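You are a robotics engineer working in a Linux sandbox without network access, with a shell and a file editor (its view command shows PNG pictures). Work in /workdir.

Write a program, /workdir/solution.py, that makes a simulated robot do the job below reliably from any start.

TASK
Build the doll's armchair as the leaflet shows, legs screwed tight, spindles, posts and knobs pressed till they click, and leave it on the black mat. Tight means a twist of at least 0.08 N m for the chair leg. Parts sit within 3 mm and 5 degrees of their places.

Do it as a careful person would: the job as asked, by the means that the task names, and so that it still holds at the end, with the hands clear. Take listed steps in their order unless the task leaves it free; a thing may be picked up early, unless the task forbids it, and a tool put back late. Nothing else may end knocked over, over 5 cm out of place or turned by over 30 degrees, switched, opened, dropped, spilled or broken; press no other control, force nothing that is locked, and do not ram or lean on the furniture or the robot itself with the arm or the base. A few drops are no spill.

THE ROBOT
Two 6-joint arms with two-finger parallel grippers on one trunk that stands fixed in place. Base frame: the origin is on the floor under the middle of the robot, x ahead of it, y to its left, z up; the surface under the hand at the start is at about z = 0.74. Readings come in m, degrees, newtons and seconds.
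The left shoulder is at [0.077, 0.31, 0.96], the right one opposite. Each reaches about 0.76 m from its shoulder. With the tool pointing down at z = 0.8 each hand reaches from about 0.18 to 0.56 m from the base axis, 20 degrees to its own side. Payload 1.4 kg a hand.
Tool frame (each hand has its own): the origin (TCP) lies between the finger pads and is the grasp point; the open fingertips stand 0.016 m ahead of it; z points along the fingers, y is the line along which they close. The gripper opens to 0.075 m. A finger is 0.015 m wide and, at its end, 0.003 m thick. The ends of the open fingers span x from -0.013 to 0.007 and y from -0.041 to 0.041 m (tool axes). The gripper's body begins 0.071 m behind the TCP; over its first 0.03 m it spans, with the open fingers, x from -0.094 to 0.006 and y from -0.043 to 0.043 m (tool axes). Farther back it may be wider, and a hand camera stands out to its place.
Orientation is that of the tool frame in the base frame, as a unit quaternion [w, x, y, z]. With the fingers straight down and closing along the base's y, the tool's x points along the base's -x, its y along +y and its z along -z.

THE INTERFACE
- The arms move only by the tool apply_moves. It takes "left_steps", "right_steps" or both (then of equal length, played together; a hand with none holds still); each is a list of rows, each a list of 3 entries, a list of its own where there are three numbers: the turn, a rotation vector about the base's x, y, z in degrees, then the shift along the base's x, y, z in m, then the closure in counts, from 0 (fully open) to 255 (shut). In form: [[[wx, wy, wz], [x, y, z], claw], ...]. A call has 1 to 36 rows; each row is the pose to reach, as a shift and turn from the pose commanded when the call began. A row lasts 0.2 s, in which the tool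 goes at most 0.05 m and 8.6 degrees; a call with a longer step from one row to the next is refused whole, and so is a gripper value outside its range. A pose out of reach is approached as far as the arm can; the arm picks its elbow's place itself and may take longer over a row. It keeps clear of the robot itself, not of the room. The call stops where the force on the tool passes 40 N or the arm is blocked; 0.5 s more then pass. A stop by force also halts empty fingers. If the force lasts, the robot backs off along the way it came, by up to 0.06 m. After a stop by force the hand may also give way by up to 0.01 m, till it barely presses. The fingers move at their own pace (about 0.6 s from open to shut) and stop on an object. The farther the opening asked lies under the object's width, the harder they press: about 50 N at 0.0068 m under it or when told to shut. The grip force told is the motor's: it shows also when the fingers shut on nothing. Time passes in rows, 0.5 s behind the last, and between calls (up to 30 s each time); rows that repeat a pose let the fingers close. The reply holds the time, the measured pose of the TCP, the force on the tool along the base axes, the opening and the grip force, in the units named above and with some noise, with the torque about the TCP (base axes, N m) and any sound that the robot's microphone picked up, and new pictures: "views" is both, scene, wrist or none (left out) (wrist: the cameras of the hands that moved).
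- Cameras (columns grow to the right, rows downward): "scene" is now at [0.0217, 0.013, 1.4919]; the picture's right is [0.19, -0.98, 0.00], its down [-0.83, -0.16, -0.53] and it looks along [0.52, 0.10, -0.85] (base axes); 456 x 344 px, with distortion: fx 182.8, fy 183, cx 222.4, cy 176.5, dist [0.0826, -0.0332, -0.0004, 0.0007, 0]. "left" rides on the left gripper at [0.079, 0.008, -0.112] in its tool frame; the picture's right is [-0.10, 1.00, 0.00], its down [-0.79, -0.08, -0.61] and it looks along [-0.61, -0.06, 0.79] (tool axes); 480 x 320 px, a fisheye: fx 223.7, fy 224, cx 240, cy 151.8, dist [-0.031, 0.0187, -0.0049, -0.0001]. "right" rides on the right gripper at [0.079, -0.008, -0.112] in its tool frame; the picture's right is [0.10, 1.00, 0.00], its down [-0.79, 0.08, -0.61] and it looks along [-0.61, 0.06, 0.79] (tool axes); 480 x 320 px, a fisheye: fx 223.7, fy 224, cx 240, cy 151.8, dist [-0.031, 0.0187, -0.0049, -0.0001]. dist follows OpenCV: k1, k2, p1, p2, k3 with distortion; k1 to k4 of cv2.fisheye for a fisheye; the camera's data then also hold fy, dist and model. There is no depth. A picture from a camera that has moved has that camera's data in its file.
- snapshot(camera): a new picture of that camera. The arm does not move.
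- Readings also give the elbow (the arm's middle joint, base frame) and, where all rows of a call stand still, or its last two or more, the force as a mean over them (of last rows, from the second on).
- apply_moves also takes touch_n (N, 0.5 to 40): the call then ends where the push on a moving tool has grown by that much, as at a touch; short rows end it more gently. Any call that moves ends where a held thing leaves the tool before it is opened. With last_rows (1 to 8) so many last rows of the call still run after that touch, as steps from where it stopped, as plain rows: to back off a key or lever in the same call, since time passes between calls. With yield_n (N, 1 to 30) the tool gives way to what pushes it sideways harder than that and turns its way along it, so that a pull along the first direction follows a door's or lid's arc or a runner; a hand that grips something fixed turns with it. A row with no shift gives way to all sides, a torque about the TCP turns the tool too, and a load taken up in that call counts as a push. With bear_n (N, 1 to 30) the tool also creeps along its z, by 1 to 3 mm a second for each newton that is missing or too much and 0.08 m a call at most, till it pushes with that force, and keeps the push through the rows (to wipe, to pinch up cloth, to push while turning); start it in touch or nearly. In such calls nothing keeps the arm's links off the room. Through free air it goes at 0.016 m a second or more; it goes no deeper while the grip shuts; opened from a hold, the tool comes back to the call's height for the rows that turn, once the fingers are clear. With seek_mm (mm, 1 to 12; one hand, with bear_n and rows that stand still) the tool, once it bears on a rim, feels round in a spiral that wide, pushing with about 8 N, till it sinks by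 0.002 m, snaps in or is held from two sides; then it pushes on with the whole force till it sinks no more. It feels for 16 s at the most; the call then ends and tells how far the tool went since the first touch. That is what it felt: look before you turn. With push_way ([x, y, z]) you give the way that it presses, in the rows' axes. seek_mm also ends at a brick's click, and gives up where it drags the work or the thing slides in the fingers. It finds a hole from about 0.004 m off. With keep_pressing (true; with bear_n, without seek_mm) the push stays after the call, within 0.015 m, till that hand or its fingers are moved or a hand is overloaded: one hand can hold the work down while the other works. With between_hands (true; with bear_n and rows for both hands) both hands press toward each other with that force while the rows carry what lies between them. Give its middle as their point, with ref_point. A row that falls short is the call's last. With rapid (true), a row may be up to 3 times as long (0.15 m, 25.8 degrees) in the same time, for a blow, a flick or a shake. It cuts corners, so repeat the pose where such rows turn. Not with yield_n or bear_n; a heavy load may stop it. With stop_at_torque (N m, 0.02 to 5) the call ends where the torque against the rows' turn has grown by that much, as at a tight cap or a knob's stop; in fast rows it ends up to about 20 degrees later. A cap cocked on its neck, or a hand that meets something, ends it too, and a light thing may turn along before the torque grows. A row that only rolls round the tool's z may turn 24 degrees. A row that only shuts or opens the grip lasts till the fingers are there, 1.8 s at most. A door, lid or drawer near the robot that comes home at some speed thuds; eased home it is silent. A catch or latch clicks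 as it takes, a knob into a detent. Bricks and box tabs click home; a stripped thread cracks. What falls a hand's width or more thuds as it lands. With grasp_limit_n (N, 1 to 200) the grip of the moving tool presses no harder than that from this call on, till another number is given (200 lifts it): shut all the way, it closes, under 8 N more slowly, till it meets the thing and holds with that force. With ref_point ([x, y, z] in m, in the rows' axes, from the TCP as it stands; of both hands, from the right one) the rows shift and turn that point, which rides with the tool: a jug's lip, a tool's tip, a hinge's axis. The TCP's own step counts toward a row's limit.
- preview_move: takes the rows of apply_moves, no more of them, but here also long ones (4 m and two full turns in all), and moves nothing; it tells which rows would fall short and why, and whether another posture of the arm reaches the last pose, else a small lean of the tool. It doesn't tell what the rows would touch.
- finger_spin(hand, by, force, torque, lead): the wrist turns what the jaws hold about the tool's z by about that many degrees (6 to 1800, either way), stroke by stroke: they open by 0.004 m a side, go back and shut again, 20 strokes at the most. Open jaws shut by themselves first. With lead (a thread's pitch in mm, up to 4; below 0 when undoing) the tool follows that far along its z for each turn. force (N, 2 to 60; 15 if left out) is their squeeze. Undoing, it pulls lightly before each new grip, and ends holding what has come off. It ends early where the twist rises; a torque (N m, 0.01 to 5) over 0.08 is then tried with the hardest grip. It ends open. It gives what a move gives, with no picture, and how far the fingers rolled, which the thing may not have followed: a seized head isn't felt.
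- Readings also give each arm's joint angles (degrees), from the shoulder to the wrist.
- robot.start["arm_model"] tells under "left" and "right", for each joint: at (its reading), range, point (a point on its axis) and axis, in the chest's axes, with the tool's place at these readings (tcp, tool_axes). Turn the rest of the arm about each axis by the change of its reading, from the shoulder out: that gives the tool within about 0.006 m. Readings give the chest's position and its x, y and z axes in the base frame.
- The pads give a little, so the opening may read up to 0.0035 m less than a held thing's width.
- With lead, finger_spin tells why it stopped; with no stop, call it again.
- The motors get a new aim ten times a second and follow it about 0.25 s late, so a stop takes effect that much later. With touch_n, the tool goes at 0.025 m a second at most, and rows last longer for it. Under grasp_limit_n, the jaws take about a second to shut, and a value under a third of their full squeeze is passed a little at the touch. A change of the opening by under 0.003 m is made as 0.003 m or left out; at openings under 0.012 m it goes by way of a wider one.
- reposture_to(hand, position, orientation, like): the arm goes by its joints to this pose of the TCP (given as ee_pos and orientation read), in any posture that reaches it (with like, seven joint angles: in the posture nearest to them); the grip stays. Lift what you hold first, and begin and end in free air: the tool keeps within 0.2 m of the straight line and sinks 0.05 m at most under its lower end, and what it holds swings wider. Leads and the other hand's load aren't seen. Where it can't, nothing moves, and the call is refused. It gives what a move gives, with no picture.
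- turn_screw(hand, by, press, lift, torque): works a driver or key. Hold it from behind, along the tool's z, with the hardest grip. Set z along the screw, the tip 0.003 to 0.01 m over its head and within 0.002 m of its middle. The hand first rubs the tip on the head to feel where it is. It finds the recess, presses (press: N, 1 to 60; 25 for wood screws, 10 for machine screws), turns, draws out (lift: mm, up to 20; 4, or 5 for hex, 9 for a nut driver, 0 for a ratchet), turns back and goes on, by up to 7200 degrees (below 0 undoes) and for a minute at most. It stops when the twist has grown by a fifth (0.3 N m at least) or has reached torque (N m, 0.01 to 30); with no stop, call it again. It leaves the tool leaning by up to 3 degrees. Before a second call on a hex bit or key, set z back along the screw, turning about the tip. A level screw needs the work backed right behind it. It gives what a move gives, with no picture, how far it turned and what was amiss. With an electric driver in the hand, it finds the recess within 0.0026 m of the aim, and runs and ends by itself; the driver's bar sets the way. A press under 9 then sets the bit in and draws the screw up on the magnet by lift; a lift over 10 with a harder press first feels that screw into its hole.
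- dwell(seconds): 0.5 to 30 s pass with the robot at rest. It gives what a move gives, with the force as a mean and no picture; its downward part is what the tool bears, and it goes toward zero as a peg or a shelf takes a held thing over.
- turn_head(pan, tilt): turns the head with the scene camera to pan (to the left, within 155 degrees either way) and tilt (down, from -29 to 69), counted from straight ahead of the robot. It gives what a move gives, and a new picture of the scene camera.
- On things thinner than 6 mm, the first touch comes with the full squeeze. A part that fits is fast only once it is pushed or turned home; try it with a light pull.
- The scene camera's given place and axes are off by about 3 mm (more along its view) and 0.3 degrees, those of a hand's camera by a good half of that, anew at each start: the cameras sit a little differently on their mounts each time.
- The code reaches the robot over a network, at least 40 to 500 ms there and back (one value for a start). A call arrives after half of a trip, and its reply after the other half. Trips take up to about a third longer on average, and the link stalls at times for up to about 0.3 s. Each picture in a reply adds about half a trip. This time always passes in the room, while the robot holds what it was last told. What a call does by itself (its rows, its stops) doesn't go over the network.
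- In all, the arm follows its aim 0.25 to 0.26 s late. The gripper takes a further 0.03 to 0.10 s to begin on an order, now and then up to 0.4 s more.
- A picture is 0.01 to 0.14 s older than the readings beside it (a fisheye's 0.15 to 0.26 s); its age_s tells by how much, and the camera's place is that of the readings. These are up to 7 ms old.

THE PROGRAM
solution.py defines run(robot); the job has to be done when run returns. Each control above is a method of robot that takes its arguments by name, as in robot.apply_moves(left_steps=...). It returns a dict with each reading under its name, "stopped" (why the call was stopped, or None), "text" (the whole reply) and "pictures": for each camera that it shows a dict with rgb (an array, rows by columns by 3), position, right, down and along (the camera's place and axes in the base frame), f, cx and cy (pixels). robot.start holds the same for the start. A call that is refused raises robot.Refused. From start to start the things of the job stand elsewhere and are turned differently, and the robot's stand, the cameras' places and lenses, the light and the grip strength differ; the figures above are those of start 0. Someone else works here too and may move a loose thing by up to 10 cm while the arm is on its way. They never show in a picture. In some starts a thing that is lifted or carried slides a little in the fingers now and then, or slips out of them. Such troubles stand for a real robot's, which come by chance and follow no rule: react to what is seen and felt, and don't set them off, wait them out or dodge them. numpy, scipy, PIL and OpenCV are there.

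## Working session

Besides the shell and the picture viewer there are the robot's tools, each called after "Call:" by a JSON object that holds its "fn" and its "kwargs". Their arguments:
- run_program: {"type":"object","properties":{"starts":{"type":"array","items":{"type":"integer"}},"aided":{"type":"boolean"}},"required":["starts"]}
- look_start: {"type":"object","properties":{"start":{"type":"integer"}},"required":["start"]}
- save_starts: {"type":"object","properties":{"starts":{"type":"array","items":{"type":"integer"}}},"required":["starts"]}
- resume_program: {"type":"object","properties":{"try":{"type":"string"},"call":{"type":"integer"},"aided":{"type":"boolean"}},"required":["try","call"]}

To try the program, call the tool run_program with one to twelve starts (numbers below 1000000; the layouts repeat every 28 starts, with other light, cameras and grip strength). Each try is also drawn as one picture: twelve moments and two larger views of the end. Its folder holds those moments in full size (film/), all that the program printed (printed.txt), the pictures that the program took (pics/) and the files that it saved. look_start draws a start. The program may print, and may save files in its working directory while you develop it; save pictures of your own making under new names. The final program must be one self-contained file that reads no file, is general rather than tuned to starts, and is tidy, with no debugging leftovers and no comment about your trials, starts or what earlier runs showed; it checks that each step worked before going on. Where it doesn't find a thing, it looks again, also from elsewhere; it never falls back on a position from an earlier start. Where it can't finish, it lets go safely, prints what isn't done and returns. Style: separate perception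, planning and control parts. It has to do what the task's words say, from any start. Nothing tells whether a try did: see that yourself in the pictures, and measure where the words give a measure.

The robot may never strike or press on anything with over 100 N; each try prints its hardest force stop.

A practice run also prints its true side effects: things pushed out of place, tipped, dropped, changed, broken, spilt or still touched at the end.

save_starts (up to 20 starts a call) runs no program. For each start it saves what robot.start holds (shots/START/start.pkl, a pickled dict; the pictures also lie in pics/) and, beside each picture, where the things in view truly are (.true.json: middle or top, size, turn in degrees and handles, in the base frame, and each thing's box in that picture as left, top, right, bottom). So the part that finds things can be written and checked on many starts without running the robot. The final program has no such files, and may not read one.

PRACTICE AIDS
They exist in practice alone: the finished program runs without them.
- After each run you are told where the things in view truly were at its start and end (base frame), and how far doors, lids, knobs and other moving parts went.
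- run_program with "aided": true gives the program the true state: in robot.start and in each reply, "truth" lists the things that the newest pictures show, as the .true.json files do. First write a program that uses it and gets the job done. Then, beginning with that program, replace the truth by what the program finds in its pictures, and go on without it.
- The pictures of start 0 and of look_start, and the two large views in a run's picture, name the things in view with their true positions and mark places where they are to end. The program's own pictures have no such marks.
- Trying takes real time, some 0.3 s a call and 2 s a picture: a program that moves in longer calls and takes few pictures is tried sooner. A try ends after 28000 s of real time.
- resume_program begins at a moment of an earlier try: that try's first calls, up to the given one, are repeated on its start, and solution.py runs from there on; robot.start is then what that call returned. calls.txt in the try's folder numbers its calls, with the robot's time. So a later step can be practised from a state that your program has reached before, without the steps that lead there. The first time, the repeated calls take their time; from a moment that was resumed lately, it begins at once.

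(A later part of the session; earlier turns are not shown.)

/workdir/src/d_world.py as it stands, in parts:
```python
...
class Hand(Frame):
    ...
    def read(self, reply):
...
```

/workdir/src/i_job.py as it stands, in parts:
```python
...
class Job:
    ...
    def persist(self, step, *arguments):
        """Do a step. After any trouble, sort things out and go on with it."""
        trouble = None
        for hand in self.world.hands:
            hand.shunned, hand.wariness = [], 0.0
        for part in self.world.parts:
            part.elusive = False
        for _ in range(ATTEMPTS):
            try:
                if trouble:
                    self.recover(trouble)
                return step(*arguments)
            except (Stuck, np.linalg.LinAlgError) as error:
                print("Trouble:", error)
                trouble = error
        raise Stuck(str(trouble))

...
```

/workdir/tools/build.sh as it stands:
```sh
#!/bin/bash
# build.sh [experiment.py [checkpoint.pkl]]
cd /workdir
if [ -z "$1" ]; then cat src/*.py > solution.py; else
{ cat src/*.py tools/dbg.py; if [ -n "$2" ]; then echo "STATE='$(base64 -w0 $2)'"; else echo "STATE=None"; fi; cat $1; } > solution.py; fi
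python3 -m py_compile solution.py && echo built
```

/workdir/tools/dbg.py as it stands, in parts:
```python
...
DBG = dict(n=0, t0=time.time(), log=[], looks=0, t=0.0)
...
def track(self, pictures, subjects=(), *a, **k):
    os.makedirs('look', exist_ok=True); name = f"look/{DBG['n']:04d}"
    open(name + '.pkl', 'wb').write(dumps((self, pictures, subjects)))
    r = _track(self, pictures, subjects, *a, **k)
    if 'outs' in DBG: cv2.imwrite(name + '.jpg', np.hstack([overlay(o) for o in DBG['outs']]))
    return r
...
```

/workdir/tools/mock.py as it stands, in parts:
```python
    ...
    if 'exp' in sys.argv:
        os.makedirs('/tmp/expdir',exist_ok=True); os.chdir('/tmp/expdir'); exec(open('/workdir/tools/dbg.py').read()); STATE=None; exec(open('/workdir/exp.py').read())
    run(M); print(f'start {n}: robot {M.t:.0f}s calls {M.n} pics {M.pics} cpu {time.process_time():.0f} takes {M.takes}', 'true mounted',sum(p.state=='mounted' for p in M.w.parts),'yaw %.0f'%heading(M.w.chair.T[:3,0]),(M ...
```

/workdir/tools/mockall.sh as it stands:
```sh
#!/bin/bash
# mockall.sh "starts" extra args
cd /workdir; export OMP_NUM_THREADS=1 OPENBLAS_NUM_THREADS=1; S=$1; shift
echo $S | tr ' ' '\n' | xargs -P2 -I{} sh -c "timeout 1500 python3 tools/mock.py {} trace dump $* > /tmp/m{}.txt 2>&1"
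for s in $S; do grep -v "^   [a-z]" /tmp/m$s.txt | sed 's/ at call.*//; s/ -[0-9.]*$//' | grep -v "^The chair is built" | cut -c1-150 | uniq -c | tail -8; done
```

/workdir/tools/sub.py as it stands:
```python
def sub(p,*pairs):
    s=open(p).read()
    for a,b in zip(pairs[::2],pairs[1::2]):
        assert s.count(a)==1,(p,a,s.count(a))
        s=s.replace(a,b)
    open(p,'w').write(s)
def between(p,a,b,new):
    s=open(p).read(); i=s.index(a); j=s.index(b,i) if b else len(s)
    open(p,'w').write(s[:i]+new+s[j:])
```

```bash
cd /workdir && sed -n 150,407p src/d_world.py
```

```text
    def drift(self):
        """How the part may have moved unseen since the last picture."""
        if self.state == "held":
            turned = 4.0 if self.name == "knob" else 1.0 if self.name == "seat" else 0.35
            return seen_from(self.local, np.diag(np.r_[np.radians([turned, max(turned, 1.0), turned]), 0.0008, 0.0002, 0.0008]))
        if self.state == "loose":
            return self.doubt_on_bench(tilt=0.1, yaw=1.0, xy=0.0015, z=0.0002)
        return spread(tilt=0.4, xy=0.0004, z=0.0002)


class World:
    def __init__(self, reply):
        self.hands = [Hand(side, reply) for side in ("left", "right")]
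        self.station = Frame(shift(z=TABLE))
        self.head = None
        self.mat, self.bench, self.border = (Thing(name, shapes, np.eye(4), parent=self.station) for name, shapes in
                                             (("mat", MAT), ("bench", BENCH), ("border", BENCH_BORDER)))
        self.leaflet = Thing("leaflet", LEAFLET, shift(0.17), parent=self.station)
        self.pedestal = Thing("pedestal", PEDESTAL, np.eye(4))
        self.racks, self.parts = [], [Part(name) for name in ("seat", "arm", "arm", "crest", "knob", "knob")]
        self.chair = self.parts[0]
        for middle, (depth, width, height), foot, pitch, rods in RACKS:
            rack = Thing("rack", [Board(oblong(depth, width), 0, height, "rack")], shift(*millimetres(middle)), parent=self.station)
            self.racks.append(rack)
            self.parts += [Part(name, pose(millimetres(0, pitch * (i - (len(rods) - 1) / 2), foot)), rack, "racked")
                           for i, name in enumerate(rods)]

    def other(self, hand):
        return self.hands[hand is self.hands[0]]

    def assembly(self, part):
        """A part and all that is mounted on it."""
        return [other for other in self.parts if part in other.lineage()]

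    def balls(self, part):
        """Balls that stand for a part and all that is mounted on it, in its own axes."""
        return np.vstack([carry_probes(inverse(part.T) @ other.T, other.probes) for other in self.assembly(part)])

    def hand_for(self, name):
        """The hand on the side where the spare parts of a kind are."""
        sides = [part.position[1] for part in self.parts if part.name == name and part.state in ("racked", "loose")]
        return self.hands[bool(sum(sides) < 0)]

    def occupant(self, seating):
        """The part that is in a place on the chair, home or not; None if there is none."""
        for part in self.parts:
            if part.name == seating.name and part.state in ("held", "mounted"):
                offset = carry(inverse(self.chair.T @ seating.pose), part.position)
                if length(offset[:2]) < 0.012 and offset[2] < seating.mouths[0] - 0.003:
                    return part
        return None

    def surroundings(self):
        fixtures = [self.mat, self.bench, self.border, self.leaflet, self.pedestal] + self.racks
        return fixtures + [part for part in self.parts if part.state != "unseen"]

    def foreseen(self):
        """The world as it may be near the end: the racks are empty, and the chair stands anywhere on the mat."""
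        later, chair = copy.copy(self), Part("seat", self.station.T, state="loose")
        chair.shapes = CHAIR_ROOM
        later.parts = [chair] + [part for part in self.parts[1:] if part.state == "loose"]
        return later

    def scene(self, view):
        """All that may show in a view."""
        return self.surroundings() + view.bodies

    def view(self, name, picture):
        """A view. That of a hand's camera holds only until a hand is moved; that of the scene camera keeps."""
        if name == "scene":
            view = View(picture, np.eye(4), parent=self.head)
            view.bodies = [thing for hand in self.hands for thing in hand.body(Frame(hand.T), hand.q, hand.width)]
        else:
            view = View(picture, np.eye(4), parent=self.hands[name == "right"].camera)
            view.bodies = [thing for hand in self.hands for thing in hand.things if (thing.name, hand.side) != ("camera", name)]
        return view

    def match(self, views, hands, subjects):
        """Fit hands and parts to views. The workplace and the racked rods are the landmarks."""
        matched = [self.mat, self.bench] + self.racks + [part for part in self.parts if part.state == "racked"]
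        matched += [part for part in self.parts if part not in matched and any(s in part.lineage() for s in subjects)]
        return fit(hands + subjects, [(view, matched, self.scene(view)) for view in views])

    def track(self, pictures, subjects=(), least=FOUND):
        """Bring the hands and these parts up to date with new pictures. Gives the parts that are not about where they were."""
        views, subjects = [self.view(name, picture) for name, picture in pictures.items()], list(subjects)
        hands = [hand for hand in self.hands if any(hand in frame.lineage() for frame in views + subjects)]
        priors = [(frame, frame.local, frame.doubt) for frame in hands + subjects]
        missing = []
        for boldness in (1, 6, 0):
            for frame, local, doubt in priors:
                frame.local = local
                frame.doubt = doubt if frame in hands else widen(doubt, frame.drift() * (boldness if frame in missing else 1))
            sought = [part for part in subjects if boldness or part not in missing]
            outlines = self.match(views, hands, sought)
            if boldness:
                missing = [part for part in sought if share_found(outlines, self.assembly(part)) < least / (1 + part.elusive)]
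            if not missing:
                break
        for hand in hands:
            hand.learn()
        return missing

    def calibrate(self, hand, picture):
        """Find how a camera sits on its hand, from the fingers in its picture."""
        view = self.view(hand.side, picture)
        tips = [Thing("finger", finger.shapes[:2], finger.local, parent=hand) for finger in hand.things[:2]]
        return fit([hand.camera], [(view, tips, self.scene(view))])

    def survey(self, picture):
        """Find the workplace and the leaflet in a picture of the scene camera. Tells whether that worked."""
        self.head = Frame(View.reported(picture), spread(0.3, 0.3, 0.003, 0.005))
        view = self.view("scene", picture)
        self.station.local, self.station.doubt = pose(find_mat(view)), spread(yaw=2, xy=0.008)
        landmarks = [self.mat, self.bench] + self.racks + [part for part in self.parts if part.state == "racked"]
        found = fit([self.head, self.station], [(view, landmarks, self.scene(view))], 4)[0].support()[0] > 0.5
        tried = []
        for y, yaw in itertools.product((-0.08, 0, 0.08), (-9, 9)):
            self.leaflet.local, self.leaflet.doubt = shift(0.215, y) @ turn(z=yaw), spread(yaw=5, xy=0.03)
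            outline = fit([self.leaflet], [(view, [self.leaflet], self.scene(view))], 4)[0]
            tried.append((np.prod(outline.support()), self.leaflet.local))
        self.leaflet.local = max(tried, key=lambda trial: trial[0])[1]
        return found

    def evidence(self, view, part, name=None):
        """Where a view shows the material of a part, or that of the parts of some name on it."""
        scene = [thing for thing in self.scene(view) if thing not in self.assembly(part)]
        return Evidence(view, scene, SHAPES[name or part.name][0], TABLE + 0.01)

    def is_gone(self, part, view):
        """Whether a view shows bare bench where a loose part is believed to lie."""
        return self.evidence(view, part).likeness(part.shapes[0], part.T[None])[0] < -0.3

    def on_bench(self, points, margin=0.0):
        local = carry(inverse(self.station.T), points)[..., :2]
        return ((local > BENCH_SPAN[0] + margin) & (local < BENCH_SPAN[1] - margin)).all(-1)

    def bench_spots(self):
        """Points all over the bench in front of the leaflet at which a small part may lie."""
        spots = carry(self.station.T, [(x, y, 0.01) for x in np.arange(-0.21, 0.3, 0.015) for y in np.arange(-0.465, 0.47, 0.015)])
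        free = np.min([thing.clearance(spots) for thing in self.surroundings()], axis=0) > 0.007
        behind, beside, _ = carry(inverse(self.leaflet.T), spots).T
        return spots[free & ((behind < 0) | (np.abs(beside) > 0.22))]

    def floor_at(self, point):
        return MAT_TOP if np.abs(carry(inverse(self.station.T), point)[:2]).max() < MAT_SIDE / 2 else TABLE

    def stands_on_mat(self):
        feet = carry(inverse(self.station.T) @ self.chair.T, millimetres([(x, y, -118) for x, y in STUDS]))
        return self.chair.T[2, 2] > 0.99 and np.abs(feet[:, :2]).max() < MAT_SIDE / 2 - 0.005

    def have_room(self, part, points):
        """At which of some points the middle of a part would not be inside something else."""
        others = self.racks + [other for other in self.parts if other.state != "unseen" and other is not part]
        return np.min([other.clearance(points) for other in others], axis=0) > 0.004

    def guesses(self, part, evidence, near=None, within=1.0):
        """The likeliest ways for a part to lie where a view shows its material."""
        shape, found = part.shapes[0], []
        for rank, rest in enumerate(RESTS[part.name]):
            spots = evidence.view.on_level(evidence.pixels, TABLE + carry(rest, shape.centre)[2])
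            spots = spots[self.on_bench(spots) & (near is None or np.linalg.norm((spots - near)[:, :2], axis=1) < within)]
            pitch = max(0.003, shape.radius / 18)
            spots = spots[np.unique(np.round(spots / pitch), axis=0, return_index=True)[1]]
            spots = spots[self.have_room(part, spots)]
            yaws = turns(2, np.arange(0, 180, 7.5 if shape.radius > 0.02 else 45))
            for some in np.array_split(spots, 1 + len(spots) // 100) if len(spots) else []:
                poses = (np.array([shift(x, y, self.floor_at((x, y, 0))) for x, y, _ in some])[:, None] @ yaws @ rest).reshape(-1, 4, 4)
                scores = evidence.likeness(shape, poses) - 0.02 * rank - 0.1 * ~self.on_bench(origin(poses), 0.025)
                found += [(scores[i], poses[i]) for i in np.argsort(-scores)[:2]]
        return sorted(found, key=lambda guess: -guess[0])

    def candidates(self, part, view, near=None, within=1.0):
        """Poses at distinct places where a view seems to show a part, the likeliest first."""
        found, middle = [], part.shapes[0].centre
        for score, T in self.guesses(part, self.evidence(view, part), near, within):
            if score > 0.3 and all(length(carry(T, middle) - carry(other, middle)) > 0.018 for other in found):
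                found.append(T)
        return found

    def identify(self, part, view, guesses):
        """Try the ways in which a part may lie about some guessed poses, and keep the one that suits the view best.

        Gives the share of its outline that is found then.
        """
        shape, tried = part.shapes[0], []
        sizes = np.ptp(shape.probes[:, :3], axis=0)
        step, doubt = (180, 4) if sizes.max() > 2 * np.median(sizes) else (30, 10)
        part.state = "loose"
        for guess, (rank, rest) in itertools.product(guesses, enumerate(RESTS[part.name])):
            middle, along = carry(guess, shape.centre), heading(rest[:3, :3] @ part.lengthwise)
            for yaw in heading(guess[:3, :3] @ part.lengthwise) + np.arange(0, 360, 360 if upright_turning(part, rest) else step):
                stand = Frame(shift(*middle[:2], self.floor_at(middle)) @ turn(z=yaw), spread(yaw=doubt, xy=0.005))
                stand.doubt[3, 3] *= 2.5 if step == 180 else 1
                part.parent, part.local = stand, turn(z=-along) @ rest
                share, count = fit([stand], [(view, [part], self.scene(view))], 4)[0].support()
                share *= self.have_room(part, part.middle[None])[0]
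                tried.append(((share - 0.5 - 0.03 * (rank > 0)) * count, share * count / (count + 2), part.T))
        _, share, part.local = max(tried, key=lambda trial: trial[0])
        part.parent = None
        part.doubt = part.drift()
        return share

    def find_between_pads(self, part, pictures, swings, slides):
        """Find how a held part has swung and slid, from guesses at both. If it is not found, the old belief stays."""
        views, parts, before = [self.view(name, picture) for name, picture in pictures.items()], self.assembly(part), part.local
        tried = [(FOUND, before)]
        for angle, x, z in itertools.product(swings, slides, slides):
            part.local = shift(x, 0, z) @ turn(y=angle) @ before
            part.doubt = seen_from(part.local, np.diag(np.r_[np.radians([3, 6, 3]), 0.006, 0.0005, 0.006]))
            tried.append((share_found(fit([part], [(view, parts, self.scene(view)) for view in views], 4), parts), part.local))
        part.local = max(tried, key=lambda trial: trial[0])[1]
        part.doubt = 2 * part.drift()

    def chair_rests(self):
        """The ways in which the chair can lie; it has more of them once it has its legs."""
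        count, sides = len(self.assembly(self.chair)), [turn(x=180 - SIDE_ANGLE) @ turn(z=yaw) for yaw in (0, 90)]
        attitudes = [turn(x=180)] * (count <= 5) + [np.eye(4)] * (count >= 5) + sides * (count == 5)
        return [resting(self.balls(self.chair), SHAPES["seat"][0].centre, T) for T in attitudes]

    def chair_guesses(self, views):
        """Distinct poses in which the chair would best cover what some views show of its woods."""
        seat, found = SHAPES["seat"][0], []
        legs = [carry(part.local, part.probes[:, :3]) for part in self.assembly(self.chair) if part.name == "leg"]
        rim = halo(seat)[np.abs(halo(seat)[:, 2] - seat.centre[2]) < 0.008]
        woods = [(self.evidence(view, self.chair), self.evidence(view, self.chair, "leg")) for view in views]
        for rest in self.chair_rests():
            spots = np.vstack([dark.view.on_level(dark.pixels, MAT_TOP + carry(rest, seat.centre)[2]) for dark, _ in woods])
            spots = np.unique(np.round(spots[self.on_bench(spots, 0.05), :2] / 0.01), axis=0) * 0.01
            places = np.array([shift(x, y, MAT_TOP) for x, y in spots]).reshape(-1, 4, 4)
            for yaw in range(0, 360, 10) if len(places) else []:
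                poses = places @ turn(z=yaw) @ rest
                scores = sum(dark.filling(0.9 * seat.probes[:, :3], poses) - 0.5 * dark.filling(rim, poses)
                             + (light.filling(np.vstack(legs), poses) if legs else 0) for dark, light in woods)
                found.append((scores.max(), poses[scores.argmax()]))
        guesses = []
        for _, T in sorted(found, key=lambda guess: -guess[0]):
            if all(gap(T, other)[0] > 0.02 or gap(T, other)[1] > 15 for other in guesses) and len(guesses) < 12:
                guesses += [T, T @ turn(z=180)]
        return guesses

    def locate_chair(self, views):
        """Search some views for the chair, best liking it turned as before. Tells whether it was found; if not, the old belief stays."""
        chair, parts, before = self.chair, self.assembly(self.chair), self.chair.local
        tried, guesses = [(0.0, chair.state, before)], [before] * (chair.state != "unseen") + self.chair_guesses(views)
        chair.state = "loose"
        for chair.local in guesses:
            chair.doubt = chair.doubt_on_bench(tilt=1.5 * (abs(chair.T[2, 2]) < 0.9) + 0.2, yaw=5, xy=0.007, z=0.0015)
            outlines = fit([chair], [(view, parts, self.scene(view)) for view in views], 4)
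            share = share_found(outlines, parts) - 0.04 * gap(before, chair.local)[1] / 180
            tried.append(((share - FOUND) * sum(len(outline.points) for outline in outlines), "loose", chair.local))
        merit, chair.state, chair.local = max(tried, key=lambda trial: trial[0])
        chair.doubt = 2 * chair.drift()
        return merit > 0


def upright_turning(part, T):
    return isinstance(part.shapes[0], Turning) and abs(T[2, 2]) > 0.9
```

```bash
cd /workdir && export OMP_NUM_THREADS=1 && pkill -f mock.py; python3 - <<'E'
exec(open('tools/sub.py').read())
sub('src/d_world.py', """        for boldness in (1, 6, 0):
            for frame, local, doubt in priors:""", """        for boldness in (1, 6, 0) if priors else ():
            for frame, local, doubt in priors:""")
sub('src/i_job.py', "except (Stuck, np.linalg.LinAlgError) as error:", "except (Stuck, ValueError) as error:")
sub('tools/dbg.py', "    if 'outs' in DBG: cv2.imwrite", "    if DBG.get('outs'): cv2.imwrite")
E
(timeout 1500 python3 tools/mock.py 7 fast exp vision > /tmp/e7.txt 2>&1 &) ; (timeout 1500 python3 tools/mock.py 25 fast vision trace > /tmp/e25.txt 2>&1 &); sleep 420; grep -a "##" /tmp/e7.txt | grep -av "push\|engaged" | cut -c1-150 | tail -22; cat /tmp/e25.txt | tail -30
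```

```text
[425 885s w154] ##  inspect [0.395 0.21  0.747] True arm loose [0.395 0.209 0.747] x-90 z[0. 0. 1.]
[432 898s w158] ##  took left  arm held [0.395 0.209 0.747] x-90 z[-0.  0.  1.] lean 37 w 27.7
[453 946s w162] CHECKPOINT ## mounted arm
[460 960s w164] ##  took left  arm held [0.299 0.418 0.747] x-143 z[-0. -0.  1.] lean 0 w 27.7
[467 978s w165] ##  put down arm loose [0.29  0.35  0.747] x-60 z[0. 0. 1.]
[469 983s w166] ##  inspect [0.29  0.35  0.747] True arm loose [0.29  0.35  0.747] x-60 z[0. 0. 1.]
[476 997s w169] ##  took left  arm held [0.29  0.35  0.747] x-60 z[-0.  0.  1.] lean 37 w 27.7
[497 1042s w173] CHECKPOINT ## mounted arm
[504 1055s w175] ##  took right  crest held [ 0.477 -0.279  0.753] x-6 z[-0. -0.  1.] lean 40 w 19.7
[525 1098s w180] CHECKPOINT ## mounted crest
[532 1113s w208] ##  took left  knob held [0.289 0.176 0.749] x119 z[-0.49  0.87 -0.  ] lean 30 w 17.7
[541 1135s w218] ##  put down knob loose [ 0.29  -0.175  0.749] x-123 z[-0.5   0.87  0.  ]
[547 1142s w224] ##  inspect [ 0.29  -0.175  0.749] True knob loose [ 0.291 -0.173  0.749] x125 z[-0.58  0.81  0.  ]
[555 1164s w231] ##  took right  knob held [ 0.292 -0.173  0.749] x-55 z[-0.57  0.82 -0.  ] lean 15 w 18.2
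[573 1205s w234] CHECKPOINT ## mounted knob
[581 1219s w269] ##  took left  knob held [0.43  0.344 0.749] x-135 z[-0.71 -0.71 -0.  ] lean 15 w 17.7
[589 1238s w284] ##  put down knob loose [0.36  0.28  0.749] x-153 z[0. 1. 0.]
[591 1243s w285] ##  inspect [0.36  0.28  0.749] True knob loose [0.36  0.281 0.749] x92 z[-0.03  1.    0.  ]
[598 1256s w287] ##  took left  knob held [0.36  0.281 0.749] x-89 z[-0.01  1.   -0.  ] lean 0 w 17.7
[619 1300s w289] CHECKPOINT ## mounted knob
[626 1317s w290] ## undone []
[626 1317s w290] ## END cpu 286
   mount leg cpu 7 robot 50
Trouble: need at least one array to concatenate
   mount leg cpu 0 robot 0
   mount leg cpu 4 robot 41
Trouble: need at least one array to concatenate
   mount leg cpu 0 robot 0
   clear_ground cpu 14 robot 0
   carry_by_leg right cpu 6 robot 44
   carry_by_leg right cpu 5 robot 50
   stand_up left cpu 5 robot 62
   stand_chair  cpu 37 robot 156
   stand_chair  cpu 0 robot 0
   mount spindle cpu 3 robot 56
   mount spindle cpu 6 robot 64
   mount spindle cpu 4 robot 57
   mount tall post cpu 3 robot 58
   mount tall post cpu 4 robot 49
   mount short post cpu 2 robot 13
Trouble: the short post is not where it should be
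   mount short post cpu 7 robot 62
   mount short post cpu 8 robot 61
   put_down arm  cpu 0 robot 14
   mount arm cpu 12 robot 103
   mount arm cpu 6 robot 57
   put_down crest  cpu 0 robot 14
   mount crest cpu 13 robot 95
   mount knob cpu 12 robot 68
   mount knob cpu 7 robot 55
The chair is built and stands on the mat.
start 25: robot 1371s calls 628 pics 183 cpu 226 takes 23 true mounted 16 yaw 0 [-0.022 -0.01 ]
```

```bash
cd /workdir && export OMP_NUM_THREADS=1 && rm -rf bak/src_run18 && cp -r src bak/src_run18 && bash tools/build.sh exp.py && (nohup bash tools/mockall.sh "$(seq -s ' ' 0 27)" fast > /tmp/mockall.txt 2>&1 &)
```

```text
built
```

Call:
{"fn": "run_program", "kwargs": {"starts": [61,63,81,56,58,60,62,67,68,69,71,72]}}

```text
start 61: the program ran to its end; ended at 2063 s after 1013 calls; force stops 0; side effects: none; picture: runs/018_start61/film.png
truly, at the start (base frame, m): black mat top [0.38, -0.012, 0.742], turned -90.0 degrees; chair seat middle [0.365, -0.015, 0.757], turned 82.0 degrees; chair arm middle [0.295, 0.216, 0.747], turned -33.0 degrees; chair arm middle [0.534, 0.04, 0.747], turned 173.0 degrees; crest rail middle [0.273, -0.333, 0.753], turned 57.0 degrees; chair leg middle [0.49, 0.327, 0.796], turned 90.0 degrees; chair leg middle [0.49, 0.271, 0.796], turned 90.0 degrees; chair leg middle [0.49, 0.215, 0.796], turned 90.0 degrees; chair leg middle [0.49, 0.159, 0.796], turned 90.0 degrees; dark back spindle middle [0.38, -0.201, 0.826], turned -90.0 degrees; dark back spindle middle [0.38, -0.247, 0.826], turned -90.0 degrees; dark back spindle middle [0.38, -0.293, 0.826], turned -90.0 degrees; tall back post middle [0.49, -0.296, 0.84], turned -90.0 degrees; tall back post middle [0.49, -0.344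, 0.84], turned -90.0 degrees; short arm post middle [0.49, -0.2, 0.789], turned -90.0 degrees; short arm post middle [0.49, -0.248, 0.789], turned -90.0 degrees
truly, at the end (base frame, m): chair seat middle [0.381, -0.02, 0.846], turned -149.0 degrees; chair arm middle [0.438, 0.009, 0.922], turned -149.0 degrees; chair arm middle [0.329, -0.057, 0.922], turned -149.0 degrees; crest rail middle [0.408, -0.065, 1.007], turned 31.0 degrees; chair leg middle [0.298, -0.006, 0.792], turned -149.0 degrees; chair leg middle [0.357, -0.103, 0.792], turned 167.0 degrees; chair leg middle [0.466, -0.037, 0.792], turned -163.0 degrees; dark back spindle middle [0.434, -0.05, 0.926], turned -119.0 degrees; dark back spindle middle [0.409, -0.065, 0.926], turned -45.0 degrees; dark back spindle middle [0.383, -0.081, 0.926], turned -59.0 degrees; tall back post middle [0.463, -0.032, 0.94], turned 1.0 degrees; tall back post middle [0.354, -0.098, 0.94], turned -59.0 degrees; short arm post middle [0.418, 0.043, 0.889], turned -59.0 degrees; short arm post middle [0.308, -0.023, 0.889], turned -59.0 degrees; acorn knob middle [0.354, -0.098, 1.034], turned 176.0 degrees; acorn knob middle [0.463, -0.032, 1.034], turned 153.0 degrees
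-0.3 -0.4 -0.  -1.3  0.5  0.9] F [ 2.  -3.4  2.8] M [-0.01 -0.02 -0.02] w 17.5 miss [-2.1  2.1 -5. ] [ 0.8  0.7 -0.2]
[993 2022s w3371]   rel knob pins [[-3.0, 0.9, 1.8]] tilt [ 0.4  1.  -0.2] F [ 2.  -3.4  2.8] click False
[993 2022s w3371] ##   scrubbed knob pins [[-3.0, 0.9, 1.8]] tilt [ 0.4  1.  -0.2] F [ 2.  -3.4  2.8] click False
[993 2022s w3371] ##  engaged 12.0 knob pins [[-3.0, 0.9, 1.8]] tilt [ 0.4  1.  -0.2] F [ 2.  -3.4  2.8] click False
[994 2025s w3376] left [ 0.3436 -0.0896  1.0372] q [-71.   5. 133. -59.  41.   2.] lag [ 0.5  0.4  0.  -0.2  0.6  0.9] F [-1.4 -0.7  2. ] M [ 0.11  0.02 -0.05] w 17.5 miss [-1.3  2.5  4.3] [-0.9  0.  -0.2]
[994 2025s w3376]   rel knob pins [[-2.3, 1.3, 3.4]] tilt [-0.8 -0.4 -0.2] F [-1.4 -0.7  2. ] click False
[995 2026s w3380] ##   push 1.6307113433034262 knob pins [[-1.9, 1.1, 2.3]] tilt [-0.9 -0.5 -0.1] F [-2.  -1.6  4.5] click False 
[996 2028s w3384] ##   push 3.2614226866068523 knob pins [[-2.1, 1.1, 1.2]] tilt [-0.9 -0.4 -0.1] F [-1.   0.3  5.6] click False 
[997 2030s w3388] ##   push 4.892134029910278 knob pins [[-2.0, 1.0, -0.3]] tilt [-0.8 -0.2 -0.1] F [-1.4  0.2  6.9] click False 
[998 2031s w3391] ##   push 6.522845373213705 knob pins [[-2.2, 1.1, -1.7]] tilt [-0.7 -0.1 -0.2] F [-1.6  1.7  7.5] click False 
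[999 2033s w3396] ##   push 8.15355671651713 knob pins [[-2.2, 1.2, -2.6]] tilt [-0.6  0.  -0.2] F [-1.9 -1.3  9.2] click False 
[1000 2035s w3400] ##   push 9.784268059820556 knob pins [[-2.1, 1.1, -5.3]] tilt [-0.4  0.3 -0.2] F [-1.9  1.  10.3] click False 
[1001 2036s w3403] ##   push 11.414979403123983 knob pins [[-2.1, 1.2, -6.8]] tilt [-0.1  0.6 -0.1] F [-2.4 -0.3 11.7] click False 
[1002 2038s w3407] ##   push 13.04569074642741 knob pins [[-2.0, 1.1, -7.5]] tilt [-0.   0.6 -0.1] F [-1.9 -1.3 13.1] click False 
[1003 2040s w3410] apply_moves heard: snap
[1003 2040s w3410] ##   push 14.676402089730836 knob pins [[-1.9, 0.6, -9.4]] tilt [ 0.1  0.8 -0.2] F [-2.4 -1.6 14. ] click True 
[1004 2041s w3413] ##   push None knob pins [[-0.5, 1.6, 1.2]] tilt [-0.1 -1.  -0.1] F [-0.7 -1.2 -1.1] click True 
[1006 2046s w3418] left [ 0.2997 -0.061   1.0313] q [-77.  -2. 142. -61.  48.   3.] lag [-0.5 -1.   0.2 -0.5  0.2  0.8] F [ 0.8 -3.5 -0.1] M [ 0.03  0.02 -0.07] w 29.6 miss [0.1 2.9 0.6] [-0.2  0.2  0.3]
[1006 2046s w3418] CHECKPOINT ## mounted knob
[1011 2061s w3428] look 0.77/691 | seat 0.68 r[-0.   -0.01 -0.46] t[-0.6 -0.6 -0. ]
[1013 2063s w3430] ## undone []
[1013 2063s w3430] ## END cpu 197

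start 63: the program ran to its end; ended at 2173 s after 1059 calls; force stops 0; side effects: none; picture: runs/018_start63/film.png
truly, at the start (base frame, m): black mat top [0.43, -0.012, 0.742], turned -90.0 degrees; chair seat middle [0.434, -0.001, 0.757], turned 82.0 degrees; chair arm middle [0.308, 0.267, 0.747], turned 84.0 degrees; chair arm middle [0.298, 0.419, 0.747], turned 127.0 degrees; crest rail middle [0.476, -0.278, 0.753], turned 84.0 degrees; chair leg middle [0.54, 0.327, 0.796], turned 90.0 degrees; chair leg middle [0.54, 0.271, 0.796], turned 90.0 degrees; chair leg middle [0.54, 0.215, 0.796], turned 90.0 degrees; chair leg middle [0.54, 0.159, 0.796], turned 90.0 degrees; dark back spindle middle [0.43, -0.202, 0.826], turned -90.0 degrees; dark back spindle middle [0.43, -0.247, 0.826], turned -90.0 degrees; dark back spindle middle [0.43, -0.293, 0.826], turned -90.0 degrees; tall back post middle [0.54, -0.296, 0.84], turned -90.0 degrees; tall back post middle [0.54, -0.345, 0.84], turned -90.0 degrees; short arm post middle [0.54, -0.2, 0.789], turned -90.0 degrees; short arm post middle [0.54, -0.248, 0.789], turned -90.0 degrees
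truly, at the end (base frame, m): chair seat middle [0.445, -0.003, 0.846], turned -135.0 degrees; chair arm middle [0.493, 0.039, 0.922], turned -135.0 degrees; chair arm middle [0.403, -0.052, 0.922], turned -135.0 degrees; crest rail middle [0.482, -0.041, 1.007], turned 45.0 degrees; chair leg middle [0.361, -0.01, 0.792], turned -150.0 degrees; chair leg middle [0.451, 0.081, 0.792], turned 165.0 degrees; chair leg middle [0.441, -0.09, 0.792], turned -90.0 degrees; dark back spindle middle [0.503, -0.019, 0.926], turned -60.0 degrees; dark back spindle middle [0.482, -0.041, 0.926], turned -30.0 degrees; dark back spindle middle [0.461, -0.062, 0.926], turned -45.0 degrees; tall back post middle [0.527, 0.005, 0.94], turned 0.0 degrees; tall back post middle [0.437, -0.086, 0.94], turned -47.0 degrees; short arm post middle [0.465, 0.067, 0.889], turned -46.0 degrees; short arm post middle [0.375, -0.024, 0.889], turned -46.0 degrees; acorn knob middle [0.527, 0.005, 1.034], turned 163.0 degrees; acorn knob middle [0.437, -0.086, 1.034], turned 31.0 degrees
13 -0.  ] t[ 0.   0.2 -0.2]
[1039 2142s w3470] right [ 0.4299 -0.0973  1.0343] q [ 22.  -5. 115.  11.  19.  -8.] lag [ 0.9  0.7 -0.5 -1.6 -0.8  0.7] F [-3.1 -1.4 -1.7] M [-0.06  0.07  0.06] w 36.9 miss [-1.2 -2.3 -1.8] [-0.3  0.4 -0.1]
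[1040 2143s w3471]   settle True [ 0.8 -0.3  0.8]
[1041 2144s w3473] ##  took right  knob held [ 0.437 -0.09   1.035] x45 z[-0.   -0.02  1.  ] lean 61 w 17.5
[1042 2146s w3476] right [ 0.433  -0.0943  1.0369] q [ 23.  -4. 115.  11.  19.  -8.] lag [ 0.9  0.8  0.8 -0.3 -1.1 -0.3] F [-2.  -2.   1.7] M [0.05 0.02 0.  ] w 17.5 miss [ 1.1 -0.1  3.5] [ 0.4 -0.5  0.1]
[1042 2146s w3476]   rel knob pins [[0.8, -0.9, 2.6]] tilt [-0.1 -0.6  0.1] F [-2.  -2.   1.7] click False
[1043 2147s w3479] ##   push 1.8311518937347553 knob pins [[1.0, -0.7, 2.4]] tilt [-0.2 -0.5 -0. ] F [-1.7 -0.4  4. ] click False 
[1044 2149s w3483] ##   push 3.6623037874695106 knob pins [[1.1, -0.9, 2.0]] tilt [-0.3 -0.4 -0.1] F [ 1.  -1.1  6.7] click False 
[1045 2150s w3486] ##   push 5.493455681204265 knob pins [[0.8, -1.1, 1.4]] tilt [-0.4 -0.4 -0.1] F [-1.6 -0.1  6.8] click False 
[1046 2152s w3489] ##   push 7.324607574939021 knob pins [[0.7, -1.1, 0.9]] tilt [-0.5 -0.3 -0.2] F [0.3 0.1 9.9] click False 
[1047 2153s w3493] ##   push 9.155759468673777 knob pins [[0.1, -0.8, -0.3]] tilt [-0.4 -0.1 -0.2] F [-2.  -1.   9.3] click False 
[1048 2155s w3497] ##   push 10.986911362408533 knob pins [[-0.1, -0.6, -1.3]] tilt [-0.4  0.  -0.2] F [-0.3 -0.7 13.5] click False 
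[1049 2156s w3501] ##   push 12.818063256143287 knob pins [[-0.4, -0.5, -2.6]] tilt [-0.4  0.2 -0.2] F [-0.1 -0.1 14.6] click False 
[1050 2158s w3507] apply_moves heard: snap | stopped in row 5 (right hand): the arm was blocked; the commanded pose is now the measured one
[1050 2158s w3507] ##   push 14.649215149878042 knob pins [[2.0, -0.4, 0.7]] tilt [-0.5 -0.7  0.1] F [-1.6 -2.1  2.3] click True stopped in row 5 (right hand): the arm was blocked; the commanded pose is now the measured one
[1051 2160s w3510] ##   push None knob pins [[2.0, -0.4, 1.0]] tilt [-0.5 -0.7  0.1] F [-1.3 -1.1  0.6] click True 
[1053 2165s w3514] right [ 0.3981 -0.1288  1.0533] q [ 20. -14. 118.  20.  21. -11.] lag [-0.1 -0.9  0.3 -0.5  0.8  0. ] F [1.7 1.6 1. ] M [ 0.05 -0.06 -0.03] w 29.6 miss [-1.6 -3.1 -6.4] [-0.8  0.8 -0.4]
[1053 2165s w3514] CHECKPOINT ## mounted knob
[1057 2170s w3519] look 0.80/878 | seat 0.72 r[-0.02 -0.03  0.14] t[0.9 1.  0.1]
[1059 2173s w3520] ## undone []
[1059 2173s w3520] ## END cpu 159

start 81: the program ran to its end; ended at 3323 s after 1294 calls; force stops 0; side effects: none; picture: runs/018_start81/film.png
truly, at the start (base frame, m): black mat top [0.33, 0.138, 0.742], turned -90.0 degrees; chair seat middle [0.311, 0.142, 0.757], turned 83.0 degrees; chair arm middle [0.318, 0.426, 0.747], turned -56.0 degrees; chair arm middle [0.57, 0.482, 0.747], turned -21.0 degrees; crest rail middle [0.291, -0.262, 0.753], turned -22.0 degrees; chair leg middle [0.44, 0.477, 0.796], turned 90.0 degrees; chair leg middle [0.44, 0.421, 0.796], turned 90.0 degrees; chair leg middle [0.44, 0.365, 0.796], turned 90.0 degrees; chair leg middle [0.44, 0.309, 0.796], turned 90.0 degrees; dark back spindle middle [0.33, -0.052, 0.826], turned -90.0 degrees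; dark back spindle middle [0.33, -0.097, 0.826], turned -90.0 degrees; dark back spindle middle [0.33, -0.143, 0.826], turned -90.0 degrees; tall back post middle [0.44, -0.146, 0.84], turned -90.0 degrees; tall back post middle [0.44, -0.195, 0.84], turned -90.0 degrees; short arm post middle [0.44, -0.05, 0.789], turned -90.0 degrees; short arm post middle [0.44, -0.098, 0.789], turned -90.0 degrees
truly, at the end (base frame, m): chair seat middle [0.355, 0.132, 0.846], turned -165.0 degrees; chair arm middle [0.418, 0.144, 0.922], turned -165.0 degrees; chair arm middle [0.295, 0.112, 0.922], turned -165.0 degrees; crest rail middle [0.369, 0.081, 1.007], turned -165.0 degrees; chair leg middle [0.279, 0.169, 0.792], turned -120.0 degrees; chair leg middle [0.403, 0.201, 0.792], turned -16.0 degrees; chair leg middle [0.308, 0.059, 0.792], turned 134.0 degrees; chair leg middle [0.432, 0.091, 0.792], turned 164.0 degrees; dark back spindle middle [0.398, 0.088, 0.926], turned -29.0 degrees; dark back spindle middle [0.369, 0.081, 0.926], turned 0.0 degrees; tall back post middle [0.431, 0.097, 0.94], turned -105.0 degrees; tall back post middle [0.307, 0.064, 0.94], turned -75.0 degrees; short arm post middle [0.408, 0.182, 0.889], turned -75.0 degrees; short arm post middle [0.284, 0.149, 0.889], turned -76.0 degrees; acorn knob middle [0.431, 0.097, 1.034], turned 148.0 degrees; acorn knob middle [0.448, 0.602, 0.749], turned 38.0 degrees
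n.py", line 2974, in run
    body(job)
    ~~~~^^^^^
  File "solution.py", line 2990, in body
    try: job.assemble()
         ~~~~~~~~~~~~^^
  File "solution.py", line 2820, in assemble
    self.mount_all(seatings)
    ~~~~~~~~~~~~~~^^^^^^^^^^
  File "solution.py", line 2778, in mount_all
    self.persist(self.mount, max(places, key=lambda seating: length(origin(self.chair.T @ seating.pose) - foot)))
    ~~~~~~~~~~~~^^^^^^^^^^^^^^^^^^^^^^^^^^^^^^^^^^^^^^^^^^^^^^^^^^^^^^^^^^^^^^^^^^^^^^^^^^^^^^^^^^^^^^^^^^^^^^^^^
  File "solution.py", line 2689, in persist
    return step(*arguments)
  File "solution.py", line 2931, in g
    r = f(self, *a, **k)
  File "solution.py", line 2763, in mount
    self.fitter.present(part, self.bring(part, seating), seating)
                              ~~~~~~~~~~^^^^^^^^^^^^^^^
  File "solution.py", line 2747, in bring
    self.finder.find(part)
    ~~~~~~~~~~~~~~~~^^^^^^
  File "solution.py", line 2402, in find
    if not self.search(part, self.views_of_bench(part)):
           ~~~~~~~~~~~^^^^^^^^^^^^^^^^^^^^^^^^^^^^^^^^^
  File "solution.py", line 2392, in search
    for view in views:
                ^^^^^
  File "solution.py", line 2381, in views_of_bench
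    view, distances = self.close_view(spots[0], 0.22), np.linalg.norm(spots - spots[0], axis=1)
                      ~~~~~~~~~~~~~~~^^^^^^^^^^^^^^^^
  File "solution.py", line 2347, in close_view
    hand = self.peer(point, distance, across, part)
  File "solution.py", line 2342, in peer
    self.travel(hand, T)
    ~~~~~~~~~~~^^^^^^^^^
  File "solution.py", line 2187, in travel
    self.check(other, self.rig.travel(other, parking(other)))
                      ~~~~~~~~~~~~~~~^^^^^^^^^^^^^^^^^^^^^^^
  File "solution.py", line 2084, in travel
    stopped = self.sweep(hand, Space(self.world, hand).route(goal), step)
  File "solution.py", line 2059, in sweep
    stopped = self.play(hand, servo.aims(path))
  File "solution.py", line 2046, in play
    reply = self.call("apply_moves", **{hand.side + "_steps": servo.rows()}, **servo.settings)
  File "solution.py", line 2986, in call2
    if DBG['t'] > LIMIT[0]: LIMIT[0] = 1e9; raise TooLong()
                                            ^^^^^^^^^^^^^^^
<run_path>.TooLong

[1292 3314s w4511] apply_moves right hand out of reach, approached as far as the arm can: row 3 (row 3: the arm can't take that pose from this posture; short by 0.017 m and 3.0 degrees)
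[1294 3323s w4518] ## undone ['1 x knob']
[1294 3323s w4518] ## END cpu 364

start 56: the program ran to its end; ended at 1123 s after 446 calls; force stops 0; side effects: none; picture: runs/018_start56/film.png
truly, at the start (base frame, m): black mat top [0.43, -0.012, 0.742], turned -90.0 degrees; chair seat middle [0.429, -0.013, 0.757], turned 90.0 degrees; chair arm middle [0.588, -0.006, 0.747], turned 4.0 degrees; chair arm middle [0.378, 0.165, 0.747], turned -130.0 degrees; crest rail middle [0.247, -0.083, 0.753], turned -99.0 degrees; chair leg middle [0.54, 0.327, 0.796], turned 90.0 degrees; chair leg middle [0.54, 0.271, 0.796], turned 90.0 degrees; chair leg middle [0.54, 0.215, 0.796], turned 90.0 degrees; chair leg middle [0.54, 0.159, 0.796], turned 90.0 degrees; dark back spindle middle [0.43, -0.202, 0.826], turned -90.0 degrees; dark back spindle middle [0.43, -0.247, 0.826], turned -90.0 degrees; dark back spindle middle [0.43, -0.293, 0.826], turned -90.0 degrees; tall back post middle [0.54, -0.296, 0.84], turned -90.0 degrees; tall back post middle [0.54, -0.345, 0.84], turned -90.0 degrees; short arm post middle [0.54, -0.2, 0.789], turned -90.0 degrees; short arm post middle [0.54, -0.248, 0.789], turned -90.0 degrees
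truly, at the end (base frame, m): black mat top [0.43, -0.012, 0.742], turned -90.0 degrees; chair seat middle [0.34, -0.091, 0.77], turned -54.0 degrees; chair arm middle [0.323, -0.211, 0.747], turned -20.0 degrees; chair arm middle [0.378, 0.165, 0.747], turned -130.0 degrees; crest rail middle [0.247, -0.083, 0.753], turned -99.0 degrees; chair leg middle [0.429, -0.109, 0.812], turned -54.0 degrees; chair leg middle [0.354, -0.006, 0.822], turned -24.0 degrees; chair leg middle [0.339, -0.177, 0.825], turned -106.0 degrees; chair leg middle [0.263, -0.074, 0.835], turned -113.0 degrees; dark back spindle middle [0.43, -0.202, 0.826], turned -90.0 degrees; dark back spindle middle [0.43, -0.247, 0.826], turned -90.0 degrees; dark back spindle middle [0.43, -0.293, 0.826], turned -90.0 degrees; tall back post middle [0.54, -0.296, 0.84], turned -90.0 degrees; tall back post middle [0.54, -0.345, 0.84], turned -90.0 degrees; short arm post middle [0.54, -0.2, 0.789], turned -90.0 degrees; short arm post middle [0.54, -0.248, 0.789], turned -90.0 degrees
leg < stand_chair < persist
[402 980s w1650] look 0.93/345 0.86/572 | l  r[-0.12 -0.04  0.1 ] t[-0.3 -0.1  0.5]
[404 980s w1663] look 0.94/345 0.86/572 | l  r[-0.03 -0.01 -0.  ] t[ 0.  -0.  -0.1]
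[410 1004s w1687] look 0.94/273 0.89/740 | r  r[-0.   -0.09  0.12] t[-0.1 -0.3  0.3]
Trouble: the chair is not found
[410 1004s w1693] ## TROUBLE the chair is not found find_chair < find_again < recover < persist
[412 1010s w1709] ## carry_by_leg right tipped 0.0 to r[80.82 27.19 30.1 ] t[439.3 -29.9 827.4]
[415 1022s w1719] look 0.67/1126 | r  r[-0.08  0.11 -0.04] t[ 0.9 -0.5 -0.3] | seat 0.29 r[ 0.14 -0.22  1.77] t[ 4.  -7.  -0.4]
[415 1022s w1719] look 0.68/1121 | r  r[-0.08  0.11 -0.04] t[ 0.8 -0.5 -0.4] | seat 0.32 r[ 2.19 -1.17  2.05] t[  4.1 -11.5  -1.7]
[415 1022s w1719] look 0.89/700 | r  r[-0.05  0.11 -0.01] t[ 0.8 -0.5 -0.4]
Trouble: the seat is not where it should be
[415 1022s w1719] ## TROUBLE the seat is not where it should be look < take < tumble < carry_by_leg < stand_chair < persist
[419 1025s w1724] look 0.87/362 0.90/702 | r  r[-0.04 -0.01  0.01] t[0.1 0.1 0.2]
[421 1025s w1743] look 0.88/362 0.89/701 | r  r[-0.01 -0.01  0.02] t[0.1 0.1 0. ]
[426 1048s w1777] look 0.94/264 0.84/562 | r  r[-0.04  0.01 -0.08] t[0.6 0.1 0.3]
Trouble: the chair is not found
[426 1048s w1783] ## TROUBLE the chair is not found find_chair < find_again < recover < persist
[428 1056s w1816] ## carry_by_leg left tipped 0.0 to r[-170.55  -57.56    0.17] t[427.2 -14.1 742.2]
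[432 1084s w1834] look 0.59/961 | l  r[-0.19 -0.12 -0.04] t[-1.3 -0.4  0.3] | seat 0.25 r[-0.19 -0.12  1.91] t[-4.3  7.9 -0.1]
[432 1084s w1834] look 0.60/958 | l  r[-0.19 -0.13 -0.04] t[-1.3 -0.4  0.3] | seat 0.27 r[-1.01 -0.58  1.84] t[-4.7  7.4 -1.4]
[432 1084s w1834] look 0.83/556 | l  r[-0.18 -0.14 -0.05] t[-1.3 -0.4  0.3]
Trouble: the seat is not where it should be
[432 1084s w1834] ## TROUBLE the seat is not where it should be look < take < tumble < carry_by_leg < stand_chair < persist
[436 1087s w1839] look 0.89/430 0.84/557 | l  r[-0.02 -0.    0.01] t[ 0.  -0.2  0. ]
[438 1087s w1850] look 0.89/430 0.83/556 | l  r[0.01 0.01 0.01] t[ 0.2 -0.1  0. ]
[443 1110s w1879] look 0.93/257 0.89/589 | r  r[ 0.08 -0.1   0.03] t[-0.3 -0.1  0.4]
Trouble: the chair is not found
[443 1110s w1886] ## GIVING UP the chair is not found
[446 1123s w1895] ## undone ['3 x spindle', '2 x tall post', '2 x short post', '2 x arm', '1 x crest', '2 x knob', 'standing the chair on the mat']
[446 1123s w1895] ## END cpu 169

start 58: the program ran to its end; ended at 2402 s after 1060 calls; force stops 0; side effects: none; picture: runs/018_start58/film.png
truly, at the start (base frame, m): black mat top [0.38, 0.088, 0.742], turned -90.0 degrees; chair seat middle [0.393, 0.091, 0.757], turned 104.0 degrees; chair arm middle [0.271, 0.351, 0.747], turned 19.0 degrees; chair arm middle [0.591, 0.468, 0.747], turned -37.0 degrees; crest rail middle [0.446, -0.186, 0.753], turned 88.0 degrees; chair leg middle [0.49, 0.427, 0.796], turned 90.0 degrees; chair leg middle [0.49, 0.371, 0.796], turned 90.0 degrees; chair leg middle [0.49, 0.315, 0.796], turned 90.0 degrees; chair leg middle [0.49, 0.259, 0.796], turned 90.0 degrees; dark back spindle middle [0.38, -0.102, 0.826], turned -90.0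 degrees; dark back spindle middle [0.38, -0.147, 0.826], turned -90.0 degrees; dark back spindle middle [0.38, -0.193, 0.826], turned -90.0 degrees; tall back post middle [0.49, -0.196, 0.84], turned -90.0 degrees; tall back post middle [0.49, -0.245, 0.84], turned -90.0 degrees; short arm post middle [0.49, -0.1, 0.789], turned -90.0 degrees; short arm post middle [0.49, -0.148, 0.789], turned -90.0 degrees
truly, at the end (base frame, m): chair seat middle [0.402, 0.09, 0.846], turned -170.0 degrees; chair arm middle [0.466, 0.096, 0.922], turned -170.0 degrees; chair arm middle [0.34, 0.075, 0.922], turned -170.0 degrees; crest rail middle [0.411, 0.037, 1.007], turned 10.0 degrees; chair leg middle [0.33, 0.133, 0.792], turned -154.0 degrees; chair leg middle [0.349, 0.021, 0.792], turned 145.0 degrees; dark back spindle middle [0.411, 0.037, 0.926], turned -80.0 degrees; dark back spindle middle [0.381, 0.033, 0.926], turned -96.0 degrees; tall back post middle [0.474, 0.048, 0.94], turned -36.0 degrees; tall back post middle [0.348, 0.027, 0.94], turned -67.0 degrees; short arm post middle [0.46, 0.135, 0.889], turned -65.0 degrees; short arm post middle [0.333, 0.114, 0.889], turned -66.0 degrees; acorn knob middle [0.474, 0.048, 1.035], turned 122.0 degrees; acorn knob middle [0.345, 0.505, 0.749], turned -170.0 degrees; red finial middle [0.32, 0.695, 0.751], turned -90.0 degrees; turned pillar middle [0.465, 0.709, 0.827], turned -90.0 degrees
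 1.035] x20 z[-0.01 -0.02  1.  ] lean 46 w 17.7
[1044 2370s w3839] right [0.4564 0.0436 1.0366] q [ 43.  34.  57.  49. -17.  16.] lag [ 1.1  0.5  0.5  0.7 -1.9  0.5] F [-5.3 -4.1 -0.5] M [ 0.08 -0.12  0.04] w 17.7 miss [ 1.1 -0.5  3.6] [ 0.6 -0.2  0.2]
[1044 2370s w3839]   rel knob pins [[1.0, -0.7, 2.6]] tilt [ 0.5 -0.4  0.2] F [-5.3 -4.1 -0.5] click False
[1045 2372s w3843] ##   push 2.229740633071481 knob pins [[0.6, -0.5, 2.2]] tilt [ 0.3 -0.3  0.3] F [ 1.  -0.8  3.6] click False 
[1046 2374s w3848] ##   push 4.459481266142962 knob pins [[0.5, -0.7, 1.6]] tilt [ 0.2 -0.1  0.4] F [0.1 0.9 6.1] click False 
[1047 2376s w3853] ##   push 6.689221899214443 knob pins [[0.4, -0.9, 1.1]] tilt [ 0.1 -0.   0.3] F [-0.4 -0.4  7.8] click False 
[1048 2378s w3858] ##   push 8.918962532285924 knob pins [[0.6, -0.8, 0.1]] tilt [-0.   0.2  0.3] F [-2.3 -2.4  8.9] click False 
[1049 2380s w3862] ##   push 11.148703165357405 knob pins [[0.4, -1.0, -0.5]] tilt [-0.1  0.3  0.3] F [-2.5 -2.6 10.5] click False 
[1050 2381s w3867] ##   push 13.378443798428886 knob pins [[0.6, -1.5, -1.0]] tilt [-0.3  0.3  0.2] F [-0.2 -0.3 15. ] click False 
[1051 2383s w3872] ##   push 15.608184431500367 knob pins [[0.4, -1.6, -2.9]] tilt [-0.4  0.4  0.3] F [ 0.7  1.2 17.6] click False 
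[1052 2386s w3879] apply_moves stopped in row 5 (right hand): the arm was blocked (hand on something outside); the commanded pose is now the measured one
[1052 2386s w3879] ##   push 17.83792506457185 knob pins [[5.9, -0.9, 3.0]] tilt [-0.1 -1.1 -0.2] F [0.2 0.3 0.4] click False stopped in row 5 (right hand): the arm was blocked (hand on something outside); the commanded pose is now the measured one
[1053 2388s w3884] ##   push None knob pins [[5.9, -0.8, 3.3]] tilt [-0.  -1.1 -0.2] F [-0.7 -0.6 -0. ] click False 
[1054 2388s w3886] look 0.72/606 | r  r[ 0.27 -0.09  0.06] t[0.6 1.5 0.1] | knob 0.72 r[ 0.62 -4.3   2.23] t[1.5 0.4 0.3] | seat 0.65 r[-0.02  0.49  4.31] t[2.1 1.3 0.3]
[1056 2392s w3890] right [0.418  0.0337 1.0649] q [ 46.  28.  58.  56. -19.  17.] lag [ 0.5 -1.8  1.1 -0.7 -1.8  0.6] F [2.7 2.7 2.4] M [ 0.01 -0.03  0.08] w 29.6 miss [-5.5  0.4 -7.7] [-1.   1.5  0.5]
[1057 2392s w3891] look 0.73/566 | r  r[-0.01  0.23 -0.09] t[-0.   0.1 -0.2] | knob 0.64 r[-0.52 -0.17  0.  ] t[0.1 0.3 2.2] | seat 0.64 r[ 0.25  0.06 -0.26] t[-0.1  1.7  0. ]
Trouble: the knob is not home
[1057 2392s w3892] ## GIVING UP the knob is not home
[1060 2402s w3898] ## undone ['2 x knob']
[1060 2402s w3898] ## END cpu 187

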